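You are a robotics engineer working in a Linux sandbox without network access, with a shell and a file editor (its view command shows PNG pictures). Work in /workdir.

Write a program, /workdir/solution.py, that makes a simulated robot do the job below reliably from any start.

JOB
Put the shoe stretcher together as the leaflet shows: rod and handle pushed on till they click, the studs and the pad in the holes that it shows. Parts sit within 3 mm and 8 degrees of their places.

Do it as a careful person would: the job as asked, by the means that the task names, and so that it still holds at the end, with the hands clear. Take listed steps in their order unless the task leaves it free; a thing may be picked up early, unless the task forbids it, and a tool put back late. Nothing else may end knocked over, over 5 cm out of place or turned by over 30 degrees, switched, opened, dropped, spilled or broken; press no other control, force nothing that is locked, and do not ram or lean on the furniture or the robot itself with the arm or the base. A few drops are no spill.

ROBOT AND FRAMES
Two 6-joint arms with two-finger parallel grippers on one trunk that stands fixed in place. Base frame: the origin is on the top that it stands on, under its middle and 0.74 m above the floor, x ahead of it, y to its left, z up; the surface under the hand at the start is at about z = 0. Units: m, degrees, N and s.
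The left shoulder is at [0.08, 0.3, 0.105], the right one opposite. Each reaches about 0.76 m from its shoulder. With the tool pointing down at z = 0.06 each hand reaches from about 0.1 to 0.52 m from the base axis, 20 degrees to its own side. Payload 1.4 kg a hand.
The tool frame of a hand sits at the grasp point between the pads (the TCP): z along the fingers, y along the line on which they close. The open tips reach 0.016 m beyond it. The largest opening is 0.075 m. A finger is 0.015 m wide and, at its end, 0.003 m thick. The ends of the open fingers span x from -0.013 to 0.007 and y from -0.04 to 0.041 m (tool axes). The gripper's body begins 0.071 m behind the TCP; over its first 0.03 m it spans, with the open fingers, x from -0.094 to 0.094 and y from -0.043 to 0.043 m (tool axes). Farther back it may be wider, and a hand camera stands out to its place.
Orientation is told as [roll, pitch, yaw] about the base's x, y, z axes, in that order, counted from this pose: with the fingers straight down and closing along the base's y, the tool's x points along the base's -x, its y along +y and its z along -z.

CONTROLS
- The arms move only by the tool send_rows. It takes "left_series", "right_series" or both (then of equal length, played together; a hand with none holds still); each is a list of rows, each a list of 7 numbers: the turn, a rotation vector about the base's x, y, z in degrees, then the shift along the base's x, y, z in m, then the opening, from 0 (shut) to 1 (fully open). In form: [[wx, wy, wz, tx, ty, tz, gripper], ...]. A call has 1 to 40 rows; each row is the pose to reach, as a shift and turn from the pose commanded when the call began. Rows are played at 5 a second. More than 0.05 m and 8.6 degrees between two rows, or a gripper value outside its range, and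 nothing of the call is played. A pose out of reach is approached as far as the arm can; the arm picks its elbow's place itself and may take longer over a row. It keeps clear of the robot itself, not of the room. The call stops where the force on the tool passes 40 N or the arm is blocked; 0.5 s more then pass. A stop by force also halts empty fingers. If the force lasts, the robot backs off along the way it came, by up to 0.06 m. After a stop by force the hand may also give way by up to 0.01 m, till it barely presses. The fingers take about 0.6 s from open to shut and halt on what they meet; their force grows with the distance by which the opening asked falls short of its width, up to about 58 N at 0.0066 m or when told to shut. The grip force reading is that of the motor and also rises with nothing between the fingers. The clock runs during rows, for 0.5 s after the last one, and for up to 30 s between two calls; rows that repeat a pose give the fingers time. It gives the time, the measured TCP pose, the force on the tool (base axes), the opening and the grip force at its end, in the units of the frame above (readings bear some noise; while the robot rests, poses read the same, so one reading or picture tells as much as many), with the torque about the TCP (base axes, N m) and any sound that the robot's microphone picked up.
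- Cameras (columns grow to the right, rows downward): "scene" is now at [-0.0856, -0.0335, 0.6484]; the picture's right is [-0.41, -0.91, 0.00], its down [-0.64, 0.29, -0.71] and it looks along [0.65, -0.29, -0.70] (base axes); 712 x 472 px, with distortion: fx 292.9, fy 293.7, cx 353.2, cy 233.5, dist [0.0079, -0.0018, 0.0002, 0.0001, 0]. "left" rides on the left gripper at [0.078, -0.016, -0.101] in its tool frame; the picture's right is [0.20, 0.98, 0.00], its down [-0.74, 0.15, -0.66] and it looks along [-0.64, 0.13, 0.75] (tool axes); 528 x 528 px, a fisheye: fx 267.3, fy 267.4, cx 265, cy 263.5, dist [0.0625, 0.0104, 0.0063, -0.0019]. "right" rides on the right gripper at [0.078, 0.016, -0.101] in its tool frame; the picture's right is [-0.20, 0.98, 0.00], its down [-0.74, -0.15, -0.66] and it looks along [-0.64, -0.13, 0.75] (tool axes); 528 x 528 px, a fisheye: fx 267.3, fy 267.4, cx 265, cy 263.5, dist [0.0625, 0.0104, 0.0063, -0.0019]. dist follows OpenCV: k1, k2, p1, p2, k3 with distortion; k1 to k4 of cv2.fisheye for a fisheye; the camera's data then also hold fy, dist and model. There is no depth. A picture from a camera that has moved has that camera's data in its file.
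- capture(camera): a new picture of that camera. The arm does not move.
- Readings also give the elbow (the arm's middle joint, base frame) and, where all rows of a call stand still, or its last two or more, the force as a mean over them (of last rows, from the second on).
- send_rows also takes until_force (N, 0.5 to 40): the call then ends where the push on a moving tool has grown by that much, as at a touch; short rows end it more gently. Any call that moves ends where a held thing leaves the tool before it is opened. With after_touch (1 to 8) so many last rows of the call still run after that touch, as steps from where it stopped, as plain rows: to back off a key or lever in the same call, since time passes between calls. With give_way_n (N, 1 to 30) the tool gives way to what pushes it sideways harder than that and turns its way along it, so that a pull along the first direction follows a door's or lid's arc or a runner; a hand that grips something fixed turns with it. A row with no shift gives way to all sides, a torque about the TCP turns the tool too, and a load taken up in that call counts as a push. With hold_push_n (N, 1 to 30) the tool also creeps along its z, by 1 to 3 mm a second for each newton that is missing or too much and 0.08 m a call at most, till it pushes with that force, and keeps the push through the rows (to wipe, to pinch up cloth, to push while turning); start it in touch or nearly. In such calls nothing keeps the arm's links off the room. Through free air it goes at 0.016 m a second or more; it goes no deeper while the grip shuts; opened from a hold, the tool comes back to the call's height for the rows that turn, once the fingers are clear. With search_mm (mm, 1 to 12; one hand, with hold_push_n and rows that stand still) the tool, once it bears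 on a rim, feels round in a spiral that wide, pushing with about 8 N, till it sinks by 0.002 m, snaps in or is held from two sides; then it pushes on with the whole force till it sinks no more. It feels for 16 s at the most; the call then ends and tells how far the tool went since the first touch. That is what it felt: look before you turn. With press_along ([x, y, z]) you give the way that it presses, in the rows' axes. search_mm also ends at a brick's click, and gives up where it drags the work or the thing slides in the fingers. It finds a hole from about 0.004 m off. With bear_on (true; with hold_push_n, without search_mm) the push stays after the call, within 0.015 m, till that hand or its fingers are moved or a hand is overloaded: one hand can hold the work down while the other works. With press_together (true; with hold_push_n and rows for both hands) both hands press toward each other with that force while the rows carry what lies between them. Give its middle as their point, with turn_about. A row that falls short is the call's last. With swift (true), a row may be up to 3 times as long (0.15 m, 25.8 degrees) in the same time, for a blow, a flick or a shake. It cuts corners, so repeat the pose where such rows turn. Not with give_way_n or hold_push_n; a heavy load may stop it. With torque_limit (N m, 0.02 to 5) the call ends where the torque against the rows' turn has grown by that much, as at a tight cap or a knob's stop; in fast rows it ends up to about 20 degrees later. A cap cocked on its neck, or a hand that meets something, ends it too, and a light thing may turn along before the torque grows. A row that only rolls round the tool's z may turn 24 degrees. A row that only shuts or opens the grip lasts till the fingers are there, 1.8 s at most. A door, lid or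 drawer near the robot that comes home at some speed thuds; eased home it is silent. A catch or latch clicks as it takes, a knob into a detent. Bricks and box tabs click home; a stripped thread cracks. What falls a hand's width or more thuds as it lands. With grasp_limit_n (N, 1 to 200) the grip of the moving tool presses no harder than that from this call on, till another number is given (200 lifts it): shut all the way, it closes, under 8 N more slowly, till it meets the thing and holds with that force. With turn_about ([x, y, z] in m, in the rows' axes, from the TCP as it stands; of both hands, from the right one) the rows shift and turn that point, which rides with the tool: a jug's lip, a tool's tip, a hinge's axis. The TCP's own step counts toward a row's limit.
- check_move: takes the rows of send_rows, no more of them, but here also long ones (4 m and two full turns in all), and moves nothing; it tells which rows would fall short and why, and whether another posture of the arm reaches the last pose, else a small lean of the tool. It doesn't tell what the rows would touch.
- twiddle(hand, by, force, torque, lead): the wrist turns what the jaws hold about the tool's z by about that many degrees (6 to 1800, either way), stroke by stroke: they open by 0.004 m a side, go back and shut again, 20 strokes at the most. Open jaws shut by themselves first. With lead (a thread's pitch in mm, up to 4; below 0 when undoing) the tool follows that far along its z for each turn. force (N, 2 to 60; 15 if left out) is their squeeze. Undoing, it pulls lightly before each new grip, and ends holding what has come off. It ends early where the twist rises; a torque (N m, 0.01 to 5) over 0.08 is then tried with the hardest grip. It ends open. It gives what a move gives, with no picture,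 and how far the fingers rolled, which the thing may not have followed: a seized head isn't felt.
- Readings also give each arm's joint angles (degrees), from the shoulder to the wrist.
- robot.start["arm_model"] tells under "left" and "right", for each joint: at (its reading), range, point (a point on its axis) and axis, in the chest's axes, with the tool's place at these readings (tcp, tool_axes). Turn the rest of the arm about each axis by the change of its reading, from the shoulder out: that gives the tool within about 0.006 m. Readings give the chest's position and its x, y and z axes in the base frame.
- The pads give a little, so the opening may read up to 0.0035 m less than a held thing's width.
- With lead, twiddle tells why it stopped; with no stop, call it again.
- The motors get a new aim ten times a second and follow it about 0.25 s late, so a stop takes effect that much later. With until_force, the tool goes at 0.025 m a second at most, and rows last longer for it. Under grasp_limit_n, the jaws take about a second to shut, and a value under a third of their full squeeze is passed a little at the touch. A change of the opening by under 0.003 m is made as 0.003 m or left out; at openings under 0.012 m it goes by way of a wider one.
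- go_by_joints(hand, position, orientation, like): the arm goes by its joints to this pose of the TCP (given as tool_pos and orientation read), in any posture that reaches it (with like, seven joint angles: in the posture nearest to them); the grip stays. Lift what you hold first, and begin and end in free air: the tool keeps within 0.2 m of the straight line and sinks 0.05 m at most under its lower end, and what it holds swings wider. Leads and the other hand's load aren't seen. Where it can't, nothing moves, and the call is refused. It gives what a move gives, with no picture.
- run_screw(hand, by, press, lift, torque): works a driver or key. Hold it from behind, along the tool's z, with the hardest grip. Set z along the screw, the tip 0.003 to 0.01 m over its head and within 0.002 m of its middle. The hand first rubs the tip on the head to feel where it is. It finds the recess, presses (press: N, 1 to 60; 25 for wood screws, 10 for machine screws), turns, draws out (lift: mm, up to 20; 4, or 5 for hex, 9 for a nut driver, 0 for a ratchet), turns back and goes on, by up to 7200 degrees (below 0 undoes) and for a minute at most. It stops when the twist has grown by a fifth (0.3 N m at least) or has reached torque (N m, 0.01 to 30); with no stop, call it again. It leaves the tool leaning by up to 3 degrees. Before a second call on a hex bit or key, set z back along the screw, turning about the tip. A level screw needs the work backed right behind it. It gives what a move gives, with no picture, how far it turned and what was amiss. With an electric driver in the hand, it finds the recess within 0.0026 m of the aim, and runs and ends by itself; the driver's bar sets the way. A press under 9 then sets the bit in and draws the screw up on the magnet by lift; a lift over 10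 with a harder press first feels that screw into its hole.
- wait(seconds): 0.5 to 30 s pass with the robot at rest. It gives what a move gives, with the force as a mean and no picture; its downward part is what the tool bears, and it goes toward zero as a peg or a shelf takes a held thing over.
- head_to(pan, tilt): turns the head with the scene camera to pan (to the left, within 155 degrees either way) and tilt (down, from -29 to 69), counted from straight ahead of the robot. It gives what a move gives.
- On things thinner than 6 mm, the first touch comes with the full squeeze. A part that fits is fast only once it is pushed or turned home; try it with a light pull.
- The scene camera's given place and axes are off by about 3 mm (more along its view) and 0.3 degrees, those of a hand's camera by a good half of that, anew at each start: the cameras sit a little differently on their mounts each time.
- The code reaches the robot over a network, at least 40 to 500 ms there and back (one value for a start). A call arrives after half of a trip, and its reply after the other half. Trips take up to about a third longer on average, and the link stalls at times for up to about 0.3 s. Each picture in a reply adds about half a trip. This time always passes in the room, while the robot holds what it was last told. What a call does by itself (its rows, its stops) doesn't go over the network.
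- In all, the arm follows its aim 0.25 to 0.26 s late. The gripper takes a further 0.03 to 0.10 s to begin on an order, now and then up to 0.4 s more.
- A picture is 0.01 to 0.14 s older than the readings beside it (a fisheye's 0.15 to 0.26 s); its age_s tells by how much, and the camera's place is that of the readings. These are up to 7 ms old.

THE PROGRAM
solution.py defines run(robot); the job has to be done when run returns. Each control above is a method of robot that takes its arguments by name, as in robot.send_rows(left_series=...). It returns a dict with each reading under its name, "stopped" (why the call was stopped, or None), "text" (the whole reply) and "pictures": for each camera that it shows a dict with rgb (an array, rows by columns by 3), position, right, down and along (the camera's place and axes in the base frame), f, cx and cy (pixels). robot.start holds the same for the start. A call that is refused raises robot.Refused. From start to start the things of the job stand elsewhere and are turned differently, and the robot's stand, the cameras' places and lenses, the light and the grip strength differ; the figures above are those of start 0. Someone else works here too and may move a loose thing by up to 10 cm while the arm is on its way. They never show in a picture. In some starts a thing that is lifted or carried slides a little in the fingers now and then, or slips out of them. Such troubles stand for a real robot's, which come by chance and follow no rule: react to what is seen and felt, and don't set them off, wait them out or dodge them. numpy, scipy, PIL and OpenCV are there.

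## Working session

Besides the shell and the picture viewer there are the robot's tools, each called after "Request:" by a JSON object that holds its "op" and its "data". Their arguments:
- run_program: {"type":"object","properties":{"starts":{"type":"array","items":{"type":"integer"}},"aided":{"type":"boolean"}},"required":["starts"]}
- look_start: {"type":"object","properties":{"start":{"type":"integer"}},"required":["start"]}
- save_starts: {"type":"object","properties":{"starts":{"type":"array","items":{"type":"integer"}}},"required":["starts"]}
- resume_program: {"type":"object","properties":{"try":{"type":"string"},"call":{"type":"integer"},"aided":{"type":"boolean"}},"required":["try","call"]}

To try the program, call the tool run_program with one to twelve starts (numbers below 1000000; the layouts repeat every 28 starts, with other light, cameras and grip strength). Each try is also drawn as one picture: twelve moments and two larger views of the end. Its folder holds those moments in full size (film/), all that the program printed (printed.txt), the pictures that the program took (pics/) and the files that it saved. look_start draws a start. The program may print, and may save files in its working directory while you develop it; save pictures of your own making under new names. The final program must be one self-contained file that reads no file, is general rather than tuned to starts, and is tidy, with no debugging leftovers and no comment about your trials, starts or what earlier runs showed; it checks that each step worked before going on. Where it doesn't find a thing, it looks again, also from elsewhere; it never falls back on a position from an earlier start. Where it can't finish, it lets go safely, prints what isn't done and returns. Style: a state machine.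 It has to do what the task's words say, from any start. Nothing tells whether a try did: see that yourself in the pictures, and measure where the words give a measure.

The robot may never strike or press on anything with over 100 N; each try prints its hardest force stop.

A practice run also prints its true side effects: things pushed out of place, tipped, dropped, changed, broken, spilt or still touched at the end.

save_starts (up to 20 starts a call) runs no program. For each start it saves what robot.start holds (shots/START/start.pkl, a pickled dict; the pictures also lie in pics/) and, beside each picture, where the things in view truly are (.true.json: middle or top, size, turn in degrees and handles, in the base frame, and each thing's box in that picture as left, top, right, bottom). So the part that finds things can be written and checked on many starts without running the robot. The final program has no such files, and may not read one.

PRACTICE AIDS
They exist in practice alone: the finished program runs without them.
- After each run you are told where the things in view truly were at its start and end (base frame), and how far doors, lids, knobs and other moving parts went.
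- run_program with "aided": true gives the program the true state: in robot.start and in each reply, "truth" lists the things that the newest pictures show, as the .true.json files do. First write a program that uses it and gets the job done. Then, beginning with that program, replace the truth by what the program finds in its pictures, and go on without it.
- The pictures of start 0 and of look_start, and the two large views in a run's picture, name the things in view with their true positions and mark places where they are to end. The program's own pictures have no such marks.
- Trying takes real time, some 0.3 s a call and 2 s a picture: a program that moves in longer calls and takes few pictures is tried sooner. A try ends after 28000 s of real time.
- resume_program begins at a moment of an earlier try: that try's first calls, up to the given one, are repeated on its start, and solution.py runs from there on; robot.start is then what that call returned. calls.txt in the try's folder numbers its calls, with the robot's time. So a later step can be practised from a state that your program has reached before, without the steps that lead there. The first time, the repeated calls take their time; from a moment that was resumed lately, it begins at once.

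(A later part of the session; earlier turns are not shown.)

```bash
cd /workdir && ls -la . src dev | head -120 && wc -l src/*.py
```

```text
.:
total 112
drwxr-xr-x  9 agent agent  4096 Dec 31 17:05 .
drwxr-xr-x 22 root  root   4096 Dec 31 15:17 ..
drwxr-xr-x  2 agent agent  4096 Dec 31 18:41 dev
drwxr-xr-x  2 agent agent  4096 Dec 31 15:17 pics
drwxr-xr-x 18 agent agent  4096 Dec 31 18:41 runs
drwxr-xr-x 30 agent agent  4096 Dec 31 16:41 shots
-rw-r--r--  1 agent agent 75027 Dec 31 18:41 solution.py
drwxr-xr-x  2 agent agent  4096 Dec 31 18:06 src
drwxr-xr-x  3 agent agent  4096 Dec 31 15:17 start0
drwxr-xr-x  2 agent agent  4096 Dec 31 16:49 v

dev:
total 208
drwxr-xr-x 2 agent agent 4096 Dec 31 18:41 .
drwxr-xr-x 9 agent agent 4096 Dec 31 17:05 ..
-rw-r--r-- 1 agent agent   65 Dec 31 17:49 F.json
-rw-r--r-- 1 agent agent   65 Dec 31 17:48 F_new.json
-rw-r--r-- 1 agent agent  893 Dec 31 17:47 G.json
-rw-r--r-- 1 agent agent  920 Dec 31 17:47 G_new.json
-rw-r--r-- 1 agent agent 4417 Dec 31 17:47 ba.py
-rw-r--r-- 1 agent agent 2545 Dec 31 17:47 baf.py
-rw-r--r-- 1 agent agent  368 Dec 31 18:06 build.py
-rw-r--r-- 1 agent agent 1893 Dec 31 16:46 common.py
-rw-r--r-- 1 agent agent 1923 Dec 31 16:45 e1.py
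-rw-r--r-- 1 agent agent 1511 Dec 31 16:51 e2.py
-rw-r--r-- 1 agent agent 1694 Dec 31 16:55 e3.py
-rw-r--r-- 1 agent agent  644 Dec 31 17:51 e4.py
-rw-r--r-- 1 agent agent  695 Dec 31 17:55 e5.py
-rw-r--r-- 1 agent agent 4493 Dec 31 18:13 hooks.py
-rw-r--r-- 1 agent agent 2149 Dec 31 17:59 load.py
-rw-r--r-- 1 agent agent  483 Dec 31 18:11 m.py
-rw-r--r-- 1 agent agent  682 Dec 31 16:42 t1.py
-rw-r--r-- 1 agent agent 1769 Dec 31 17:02 t10.py
-rw-r--r-- 1 agent agent  901 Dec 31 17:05 t11.py
-rw-r--r-- 1 agent agent  313 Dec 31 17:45 t12.py
-rw-r--r-- 1 agent agent  350 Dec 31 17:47 t13.py
-rw-r--r-- 1 agent agent  623 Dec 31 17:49 t14.py
-rw-r--r-- 1 agent agent 1345 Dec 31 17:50 t15.py
-rw-r--r-- 1 agent agent 1005 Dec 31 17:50 t16.py
-rw-r--r-- 1 agent agent  641 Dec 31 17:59 t17.py
-rw-r--r-- 1 agent agent  179 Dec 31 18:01 t18.py
-rw-r--r-- 1 agent agent 1500 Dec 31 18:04 t19.py
-rw-r--r-- 1 agent agent  610 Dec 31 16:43 t2.py
-rw-r--r-- 1 agent agent  339 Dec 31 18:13 t20.py
-rw-r--r-- 1 agent agent  208 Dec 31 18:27 t21.py
-rw-r--r-- 1 agent agent  736 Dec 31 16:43 t3.py
-rw-r--r-- 1 agent agent  813 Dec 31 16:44 t4.py
-rw-r--r-- 1 agent agent  508 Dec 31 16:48 t5.py
-rw-r--r-- 1 agent agent  914 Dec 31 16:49 t6.py
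-rw-r--r-- 1 agent agent 2629 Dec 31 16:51 t7.py
-rw-r--r-- 1 agent agent  927 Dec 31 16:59 t8.py
-rw-r--r-- 1 agent agent 1597 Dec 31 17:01 t9.py
-rw-r--r-- 1 agent agent 4504 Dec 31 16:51 vis0.py
-rw-r--r-- 1 agent agent  923 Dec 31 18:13 x1.py
-rw-r--r-- 1 agent agent 1182 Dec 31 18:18 x2.py
-rw-r--r-- 1 agent agent  543 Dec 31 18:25 x3.py
-rw-r--r-- 1 agent agent 1012 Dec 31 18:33 x4.py
-rw-r--r-- 1 agent agent  711 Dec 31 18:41 x5.py
-rw-r--r-- 1 agent agent 4530 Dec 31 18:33 xl.py
-rw-r--r-- 1 agent agent 5576 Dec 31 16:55 xlib.py

src:
total 92
drwxr-xr-x 2 agent agent  4096 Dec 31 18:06 .
drwxr-xr-x 9 agent agent  4096 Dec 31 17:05 ..
-rw-r--r-- 1 agent agent  6624 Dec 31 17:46 a_geometry.py
-rw-r--r-- 1 agent agent  6718 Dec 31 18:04 b2_parts.py
-rw-r--r-- 1 agent agent  4263 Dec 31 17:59 b_shapes.py
-rw-r--r-- 1 agent agent  4382 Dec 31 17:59 c2_search.py
-rw-r--r-- 1 agent agent 21819 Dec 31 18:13 c_vision.py
-rw-r--r-- 1 agent agent 10262 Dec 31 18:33 d_motion.py
-rw-r--r-- 1 agent agent  6481 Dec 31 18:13 e_plan.py
-rw-r--r-- 1 agent agent  4738 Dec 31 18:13 f_job.py
  183 src/a_geometry.py
  107 src/b2_parts.py
   75 src/b_shapes.py
   73 src/c2_search.py
  422 src/c_vision.py
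  203 src/d_motion.py
  140 src/e_plan.py
   97 src/f_job.py
 1300 total
```

```bash
cd /workdir && cat src/a_geometry.py src/b_shapes.py src/b2_parts.py && cat dev/G.json dev/F.json
```

```text
import itertools
import math

import cv2
import numpy as np
from scipy.spatial import ConvexHull
from scipy.spatial.transform import Rotation

# ---------------------------------------------------------------- geometry
# Metres and radians; a pose is a 4 x 4 matrix.

MM = 0.001
DEG = math.pi / 180
EX, EY, EZ = np.eye(3)


def skew(v):
    return np.array([[0, -v[2], v[1]], [v[2], 0, -v[0]], [-v[1], v[0], 0]])


def unit(v):
    return v / np.maximum(np.linalg.norm(v, axis=-1, keepdims=True), 1e-12)


def turn(vector):
    """The pose that turns by a rotation vector."""
    result = np.eye(4)
    result[:3, :3] = cv2.Rodrigues(np.asarray(vector, float))[0]
    return result


def shift(*vector):
    """The pose that shifts by x, y, z or by one vector."""
    result = np.eye(4)
    result[:3, 3] = np.ravel(vector)
    return result


def frame(x_axis, z_axis, origin):
    result = shift(origin)
    z_axis = unit(np.asarray(z_axis, float))
    y_axis = unit(np.cross(z_axis, x_axis))
    result[:3, :3] = np.column_stack([np.cross(y_axis, z_axis), y_axis, z_axis])
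    return result


def righted(pose, up=EZ):
    """The pose rolled about its x axis till its z axis is nearest to `up`."""
    return frame(pose[:3, 0], np.cross(pose[:3, 0], np.cross(up + 1e-6 * pose[:3, 2], pose[:3, 0])), pose[:3, 3])


def inverse(pose):
    result = np.eye(4)
    result[:3, :3] = pose[:3, :3].T
    result[:3, 3] = -pose[:3, 3] @ pose[:3, :3]
    return result


def carry(pose, points):
    return np.asarray(points) @ pose[:3, :3].T + pose[:3, 3]


def turn_between(start, end):
    """The rotation vector, in the outer axes, from one pose to another."""
    return Rotation.from_matrix(end[:3, :3] @ start[:3, :3].T).as_rotvec()


def nudged(pose, step):
    """The pose turned about its origin and shifted, both in the outer axes."""
    result = turn(step[:3]) @ pose
    result[:3, 3] = pose[:3, 3] + step[3:]
    return result


def twist_matrix(axes, origin):
    """Maps a step along `axes` (turn about `origin`, shift) to a twist in the base frame."""
    result = np.zeros((6, 6))
    result[:3, :3] = result[3:, 3:] = axes
    result[3:, :3] = skew(origin) @ axes
    return result


def heading(vector):
    return math.atan2(vector[1], vector[0])


def angle_between(a, b):
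    return math.acos(np.clip(unit(a) @ unit(b), -1, 1))


# ---------------------------------------------------------------- arm kinematics

SIDES = ("left", "right")
SHOULDER = {"left": np.array([0.06, 0.3, 0.105]), "right": np.array([0.06, -0.3, 0.105])}
SHOULDER_OUT, UPPER_ARM, FOREARM, WRIST = 0.02, 0.264, 0.25224, 0.074
ELBOW_STRAIGHT = 13.76 * DEG
TOOL_OFFSET = np.array([0.044, 0, 0.1663])
JOINT_LOW = np.array([-148, -88, 14, -88, -88, -118]) * DEG
JOINT_HIGH = np.array([148, 118, 175, 88, 88, 118]) * DEG
STIFFNESS = np.array([80.0, 80, 80, 10, 10, 10])  # N m per radian that a joint lies off its aim
FINGERS_DOWN = np.diag([-1.0, 1, -1, 1])
MAX_OPENING = 0.075


class Chain:
    """An arm at given joint angles: a point on each joint's axis, the axes and the tool's pose."""

    def __init__(self, side, q):
        out = np.array([math.cos(q[0]), math.sin(q[0]), 0])
        across = np.array([-out[1], out[0], 0])

        def slope(angle):
            return out * math.sin(angle) + EZ * math.cos(angle)

        pitch = q[1] + q[2] + q[3]
        shoulder = SHOULDER[side] + SHOULDER_OUT * out
        elbow = shoulder + UPPER_ARM * slope(q[1])
        wrist = elbow + FOREARM * slope(q[1] + q[2] - ELBOW_STRAIGHT)
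        centre = wrist + WRIST * slope(pitch)
        swing = slope(pitch + math.pi / 2)
        z_axis = slope(pitch) * math.cos(q[4]) - across * math.sin(q[4])
        y_axis = across * math.cos(q[4]) + slope(pitch) * math.sin(q[4])
        cos, sin = math.cos(q[5]), math.sin(q[5])
        self.tool = np.eye(4)
        self.tool[:3, :3] = np.array([swing * cos + y_axis * sin, y_axis * cos - swing * sin, z_axis]).T
        self.tool[:3, 3] = centre + self.tool[:3, :3] @ TOOL_OFFSET
        self.points = np.array([SHOULDER[side], shoulder, elbow, wrist, centre, centre])
        self.axes = np.array([EZ, across, across, across, swing, z_axis])

    def twists(self):
        return np.vstack([self.axes.T, np.cross(self.points, self.axes).T])

    def torques(self, force, point):
        """The joint torques that exert `force` at `point`."""
        return np.cross(self.axes, point - self.points) @ force

    def weight_torques(self):
        """The torques that the arm's own weight puts on its joints."""
        masses = ((1.5, self.points[1:3].mean(0), 2), (1.0, self.points[2:4].mean(0), 3),
                  (0.9, self.points[4], 4), (0.8, carry(self.tool, [-0.035, 0, -0.1]), 6))
        return sum(self.torques(-9.81 * kg * EZ, at) * (np.arange(6) < n) for kg, at, n in masses)


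def solve_joints(side, tool):
    """The joint angles for a tool pose, whatever their limits; None beyond the arm's length."""
    centre = tool[:3, 3] - tool[:3, :3] @ TOOL_OFFSET - SHOULDER[side]
    q0 = heading(centre)
    cos, sin = math.cos(q0), math.sin(q0)
    m = np.array([[cos, sin, 0], [-sin, cos, 0], [0, 0, 1]]) @ tool[:3, :3]
    pitch = (math.atan2(m[0, 2], m[2, 2]) + 0.5) % (2 * math.pi) - 0.5
    out = math.hypot(centre[0], centre[1]) - SHOULDER_OUT - WRIST * math.sin(pitch)
    up = centre[2] - WRIST * math.cos(pitch)
    bend = (out * out + up * up - UPPER_ARM ** 2 - FOREARM ** 2) / (2 * UPPER_ARM * FOREARM)
    if abs(bend) > 1:
        return None
    bend = math.acos(bend)
    q1 = math.atan2(out, up) - math.atan2(FOREARM * math.sin(bend), UPPER_ARM + FOREARM * math.cos(bend))
    q2 = bend + ELBOW_STRAIGHT
    return np.array([q0, q1, q2, pitch - q1 - q2, math.asin(np.clip(-m[1, 2], -1, 1)),
                     math.atan2(m[1, 0], m[1, 1])])


def joint_room(q):
    """How far the joints are from their nearest limit (below 0: beyond it)."""
    return -math.pi if q is None else float(min((q - JOINT_LOW).min(), (JOINT_HIGH - q).min()))


def read_tool(reply, side):
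    pose = shift(reply[side + "_tool_pos"])
    pose[:3, :3] = Rotation.from_euler("xyz", reply[side + "_orientation"], degrees=True).as_matrix()
    return pose @ FINGERS_DOWN


def read_joints(reply, side):
    """The joint angles; the tool's pose gives them more finely, except with a stretched elbow."""
    q = np.delete(np.array(reply[side + "_joint angles"], float), 2) * DEG
    q[4] -= math.pi / 2
    if side == "left":
        q[[0, 4, 5]] *= -1
    fine = solve_joints(side, read_tool(reply, side))
    return fine if fine is not None and np.abs(fine - q).max() < 1.0 * DEG else q


# ---------------------------------------------------------------- shapes

class Solid:
    """A convex piece of a thing, given by its corners in millimetres.

    colour: what its outline is matched to (None: it only hides and blocks). roughness: how far the
    model may be off. margin: by how much it is widened where it hides other things. upright: it is
    the bright band on a mirroring rod, which stays on top however the rod is rolled.
    """

    def __init__(self, corners, colour=None, roughness=0.1, margin=0.5, opaque=True, samples=70, blur=0.3,
                 upright=False):
        hull = ConvexHull(np.asarray(corners, float) * MM)
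        self.corners = hull.points[hull.vertices]
        self.colour, self.opaque, self.samples, self.blur = colour, opaque, samples, blur
        self.roughness, self.margin, self.upright = roughness * MM, margin * MM, upright
        self.centre = (self.corners.min(0) + self.corners.max(0)) / 2
        self.radius = np.linalg.norm(self.corners - self.centre, axis=1).max()
        _, first, plane_of = np.unique(np.round(hull.equations, 6) + 0.0, axis=0, return_index=True, return_inverse=True)
        self.planes, plane_of = hull.equations[first], plane_of.ravel()
        self.thickness = max(np.ptp(self.corners, axis=0).min(), np.sort(np.ptp(self.corners, axis=0))[1] / 2)
        edges = [(*np.delete(hull.simplices[i], k), plane_of[i], plane_of[j])
                 for i, row in enumerate(hull.neighbors) for k, j in enumerate(row) if plane_of[i] < plane_of[j]]
        edges = np.array(edges)
        self.edge_ends, self.edge_planes = hull.points[edges[:, :2]], edges[:, 2:]
        gap = np.clip(self.radius / 8, 2.5 * MM, 20 * MM)
        along = np.vstack([np.linspace(a, b, 2 + int(np.linalg.norm(b - a) / gap)) for a, b in self.edge_ends])
        along = along[np.argsort(-np.linalg.norm(along - self.centre, axis=1))]
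        self.probes = along[np.unique(np.round(along / gap), axis=0, return_index=True)[1]]

    def clearance(self, points):
        """A lower bound on the points' distances from the solid (below 0: inside)."""
        return (points @ self.planes[:, :3].T + self.planes[:, 3]).max(-1)

    def span(self, eye, rays, margin):
        """The distances at which rays enter and leave the solid."""
        height = self.planes[:, :3] @ eye + self.planes[:, 3] - margin
        closing = rays @ self.planes[:, :3].T
        distance = -height / np.where(np.abs(closing) < 1e-12, 1e-12, closing)
        entering = closing <= -1e-12
        return np.where(entering, distance, -np.inf).max(1), np.where(entering, np.inf, distance).min(1)

    def outline(self, eye, spacing):
        """Points on the outline as seen from `eye`, `spacing` radians apart, and their outward normals."""
        facing = self.planes[:, :3] @ eye + self.planes[:, 3] > 0
        ends = self.edge_ends[facing[self.edge_planes[:, 0]] != facing[self.edge_planes[:, 1]]] - eye
        if len(ends) == 0:
            return np.zeros((0, 3)), np.zeros((0, 3))
        normals = np.cross(ends[:, 0], ends[:, 1])
        angles = np.arctan2(np.linalg.norm(normals, axis=1), np.einsum("ij,ij->i", ends[:, 0], ends[:, 1]))
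        normals = unit(normals) * -np.sign(normals @ (self.centre - eye))[:, None]
        passed = np.cumsum(angles)
        marks = np.arange(spacing / 2, passed[-1], spacing)
        edge = np.searchsorted(passed, marks)
        left = passed[edge] - marks
        weights = np.column_stack([np.sin(left), np.sin(angles[edge] - left)]) / np.linalg.norm(ends[edge], axis=2)
        weights /= weights.sum(1, keepdims=True)
        return eye + np.einsum("ij,ijk->ik", weights, ends[edge]), normals[edge]


def box(xs, ys, zs):
    return np.array(list(itertools.product(xs, ys, zs)), float)


def lathe(profile, sides=32):
    """Corners of a body turned about x, from (x, radius) pairs."""
    angles = np.arange(sides) * 2 * math.pi / sides
    return np.array([[x, radius * math.cos(a), radius * math.sin(a)] for x, radius in profile for a in angles])


def disc(centre, normal, radius, colour, **options):
    corners = lathe([(0, radius), (0.02, radius)], 20)
    return Solid(carry(frame(normal, np.cross(normal, EY), centre), corners), colour, opaque=False, **options)


# Each part's frame has its origin on the side that goes on first and x along the way it comes off.
# The board's frame lies on the mat, x along the board toward the stretcher's handle, y toward the leaflet.

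MAT_HEIGHT = 0.009
G = dict(
    toe_x=[-152, -149, -142, -130, -112, -90, -66, -35, -1],
    toe_w=[2.6, 11.4, 19.8, 28, 35, 38.8, 39, 32, 25.8],
    toe_h=[8.4, 15.4, 20.8, 25, 27.5, 30, 34.5, 41, 44], toe_n=[3.4, 3.9],
    hx=[-116, -91, -66, -39], hy=[17.], hz=[2.5, 5.5, 9.7, 15.5], hr=[2.5], bush=[8.9, 4.], axis=[24.],
    heel_x=[0.5, 20, 34, 44, 51, 54], heel_w=[26, 26, 26, 23, 17, 8], heel_z=[46, 46, 39, 3, 1.5], heel_ring=[9, 4, 0, 54.5],
    rod=[143, 4, 20, 26, 8], band=[2.4, 3.2, 0.5], spacer=[40, 12], handle=[33.5, 9, 26.5, 6, 27], hbore=[4.2], sbore=[4.5],
    stud=[8, 7, 7, 10, 3.1, 11.4], pad=[14, 7.5, 11, 10.3, 5, 11.8], rack=[7.5, 285, 60], mat=[292, 157],
)
import os, json
if os.path.exists("/workdir/dev/G.json"):
    G.update(json.load(open("/workdir/dev/G.json")))

POSTS = [(-260.5, -30, 9), (-212.5, -30, 9), (-164.5, -30, 9), (-235.5, 30, 9)]
CRADLES = [(-47, -9.3, 4, 12.5, 24), (42, -9.3, 4, 12.5, 24), (125, -9.2, 4, 16, 19), (146, -9.2, 4, 16, 19), (229, 15, 4, 13, 20), (244, 15, 4, 13, 17)]


def make_shapes(G):
    AXIS = G["axis"][0]
    a = np.linspace(0, math.pi, 17)
    toe = [[[x, w * np.sign(math.cos(t)) * abs(math.cos(t)) ** e, h * abs(math.sin(t)) ** e - AXIS] for t in a]
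           for x, w, h in zip(G["toe_x"], G["toe_w"], G["toe_h"]) for e in [2 / np.interp(x, [-152, 0], G["toe_n"])]]
    holes = [(x, s * G["hy"][0], z) for x, z in zip(G["hx"][:3], G["hz"][:3]) for s in (1, -1)] + [(G["hx"][3], 0, G["hz"][3])]
    h0, h1, hs, top, foot = G["heel_z"]
    heel = [[x - inset * (x / 55) ** 2, s * (y - inset), z - AXIS] for x, y in zip(G["heel_x"], G["heel_w"]) for s in (1, -1)
            for z, inset in ((0, foot), (8, 0), (hs, 0), (h0 + (h1 - h0) * x / 55, top))]
    L, rr, c0, c1, cr = G["rod"]
    hl, hr, bx, br, bl = G["handle"]
    bw, bt, bb = G["band"]
    band = [[x, bw * math.sin(t), (bt - bb) / 2 + (bt + bb) / 2 * math.cos(t)] for x in (0, L) for t in np.arange(16) * math.pi / 8]

    def button(g, colour):
        r0, h0, r1, h1, r2, h2 = g
        return [Solid(lathe([(0, r0), (h0, r0), (h1, r1), (h2, r2)]), colour), Solid(lathe([(-13, 2.3), (0, 2.3)], 12))]
    rz, ru, rv = G["rack"]
    mu, mv = G["mat"]
    return {
        "board": [Solid(box((-mu, mu), (-mv, mv), (-0.02, 0)), "mat", opaque=False, samples=200, blur=0.15),
                  Solid(box((-300, 300), (-165, 165), (-9, -0.1)), margin=0)],
        "rack": [Solid(box((-ru, ru), (-rv, rv), (rz - 0.02, rz)), "wood", opaque=False, samples=120),
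                 Solid(box((0.2 - ru, ru - 0.2), (0.2 - rv, rv - 0.2), (0, rz - 0.2)), "wood", roughness=0, margin=0, samples=0)]
                + [Solid(carry(frame(EZ, EX, (x, y, 0)), lathe([(7, r), (23.3, r)], 12)), margin=0) for x, y, r in POSTS]
                + [Solid(box((x - dx, x + dx), (y + s * dy, y + s * (dy - 7)), (7, z)), margin=0.5) for x, y, dx, dy, z in CRADLES for s in (1, -1)],
        "leaflet": [Solid(np.vstack([box((-210, 210), (-96.5, -93), (0,)), box((-210, 210), (56, 59.5), (265,))]), "white", roughness=1.5, margin=3),
                    Solid(np.vstack([box((-210, 210), (-93, 96.5), (0,)), box((-210, 210), (59.5,), (265,))]) * [0.99, 1, 0.99], "white", samples=0)],
        "toe": [Solid(np.vstack(toe[:6]), "beech", roughness=0.4, samples=70, blur=0.4), Solid(np.vstack(toe[5:]), "beech", roughness=0.4, samples=70, blur=0.4),
                Solid(lathe([(x, G["bush"][0]) for x in G["bush"][1:]]), "brass", opaque=False, roughness=0.2)]
               + [disc(np.array(h), (-0.15, h[1] * 0.005, 1), G["hr"][0], "hole", blur=1.0) for h in holes],
        "heel": [Solid(heel, "beech", roughness=0.3, samples=120)]
                + [Solid(lathe([(x, G["heel_ring"][0]) for x in G["heel_ring"][i:i + 2]]), "brass", opaque=False) for i in (1, 3)],
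        "rod": [Solid(band, "steel", roughness=0.3, samples=120, blur=1.0, upright=True), Solid(lathe([(c0, cr), (c1, cr)]), "brass"),
                Solid(lathe([(0, rr), (L, rr)], 12))],
        "spacer": [Solid(lathe([(0, G["spacer"][1]), (G["spacer"][0], G["spacer"][1])]), "black")],
        "handle": [Solid(lathe([(0, hr), (hl, hr)]), "red"),
                   Solid(carry(frame(EY, EZ, (bx, 0, 0)), lathe([(-bl, br - 1), (1 - bl, br), (bl - 1, br), (bl, br - 1)], 20)), "red")],
        "stud1": button(G["stud"], "white"), "stud2": button(G["stud"], "white"), "stud3": button(G["stud"], "white"),
        "pad": button(G["pad"], "blue"),
    }


SHAPES = make_shapes(G)
HOLES = [(x, s * G["hy"][0], z) for x, z in zip(G["hx"][:3], G["hz"][:3]) for s in (1, -1)] + [(G["hx"][3], 0, G["hz"][3])]

F = dict(f=[6, -2, 3, 16, 7, -24, 7, 0, 0])
if os.path.exists("/workdir/dev/F.json"):
    F.update(json.load(open("/workdir/dev/F.json")))


def make_fingers(F):
    x0, x1, t0, z0, x2, x3, t1, y0, y1 = F["f"]
    tip = np.vstack([box((x0, x1), (y0, t0), (z0,)), box((x2, x3), (y1, t1), (-14,))])
    root = np.vstack([box((x2 + 0.1, x3 - 0.1), (y1 - 0.1, t1 + 0.1), (-13,)), box((7, -62), (0, 26), (-50,)), box((7, -88), (0, 26), (-72,))])
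    return {sign: [Solid(tip * [1, sign, 1], "finger", margin=1.0), Solid(root * [1, sign, 1], "finger", margin=2, samples=0)] for sign in (1, -1)}


FINGERS = make_fingers(F)
PALM = Solid(box((7, -90), (-46, 46), (-61, -95)), margin=2)
NECK = Solid(carry(frame(EZ, EX, (-44, 0, 0)), lathe([(-200, 31), (-90, 31)], 12)), margin=2)
CAMERA_BLOCK = Solid(box((-18, 18), (-18, 18), (-26, 3)), margin=5)
LIMBS = [Solid(lathe([(-40, radius), (length / MM + 40, radius)], 8), margin=10)
         for length, radius in ((0.105, 50), (UPPER_ARM, 50), (FOREARM, 45), (WRIST, 45))]
HAND_CAMERA = {side: frame((0.203 * s, 0.979, 0), (-0.643, 0.133 * s, 0.754), (0.078, -0.016 * s, -0.101))
               for side, s in (("left", 1), ("right", -1))}


FIXTURES = [Solid(box((-1000, 1500), (-1500, 1500), (-50, 0))), Solid(lathe([(0, 60), (700, 60)], 12)[:, ::-1], margin=10)]


def part_solids(name, pose):
    return [(solid, righted(pose) if solid.upright else pose) for solid in SHAPES[name]]


def hand_solids(side, opening):
    """The gripper's solids with their poses in the tool's frame."""
    result = [(solid, shift(0, sign * opening / 2, 0)) for sign in (1, -1) for solid in FINGERS[sign]]
    return result + [(PALM, np.eye(4)), (NECK, np.eye(4)), (CAMERA_BLOCK, HAND_CAMERA[side])]


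def arm_solids(chain):
    points = [chain.points[0] * [1, 1, 0], *chain.points[1:5]]
    return [(solid, frame(unit(b - a), chain.axes[1], a)) for solid, a, b in zip(LIMBS, points, points[1:])]


{"toe_x": [-151.99, -149.0, -142.0, -130.0, -112.0, -90.0, -66.0, -35.0, -2], "toe_w": [2.85, 12.18, 20.11, 28.07, 35.0, 38.61, 38.68, 32.22, 25.6], "toe_h": [10.44, 15.96, 20.96, 25.23, 28.35, 31.14, 34.5, 40.91, 44.15], "toe_n": [3.76, 3.97], "hx": [-117.05, -92.06, -67.07, -40.06], "hy": [16.97], "hz": [2.23, 5.64, 9.41, 14.98], "hr": [2.32], "bush": [8.5, -2, 0], "axis": [24.0], "heel_x": [0.5, 30.0, 38.0, 44.0, 49.0, 52.0, 54.19], "heel_w": [26.2, 26.2, 26, 23.3, 19.5, 15.3, 7.4], "heel_z": [45.99, 45.95, 40.1, 3.13, 1.78], "heel_ring": [9.0, 0, 0.5, 53.9, 54.3], "rod": [143.0, 4.0, 20.73, 26.49, 7.71], "band": [2.4, 2.8, -0.9], "spacer": [39.61, 11.65], "handle": [32.6, 8.86, 25.75, 5.71, 26.29], "hbore": [4.2], "sbore": [4.5], "stud": [7.96, 6.08, 6.94, 9.11, 2.93, 10.74], "pad": [13.72, 7.29, 10.83, 10.17, 5.0, 11.8], "rack": [7.31, 285.01, 59.98], "mat": [292.02, 156.76]}{"f": [6.23, -5.69, 2.75, 15.35, 6.3, -31.69, 8.02, -0.02, 0.79]}
```

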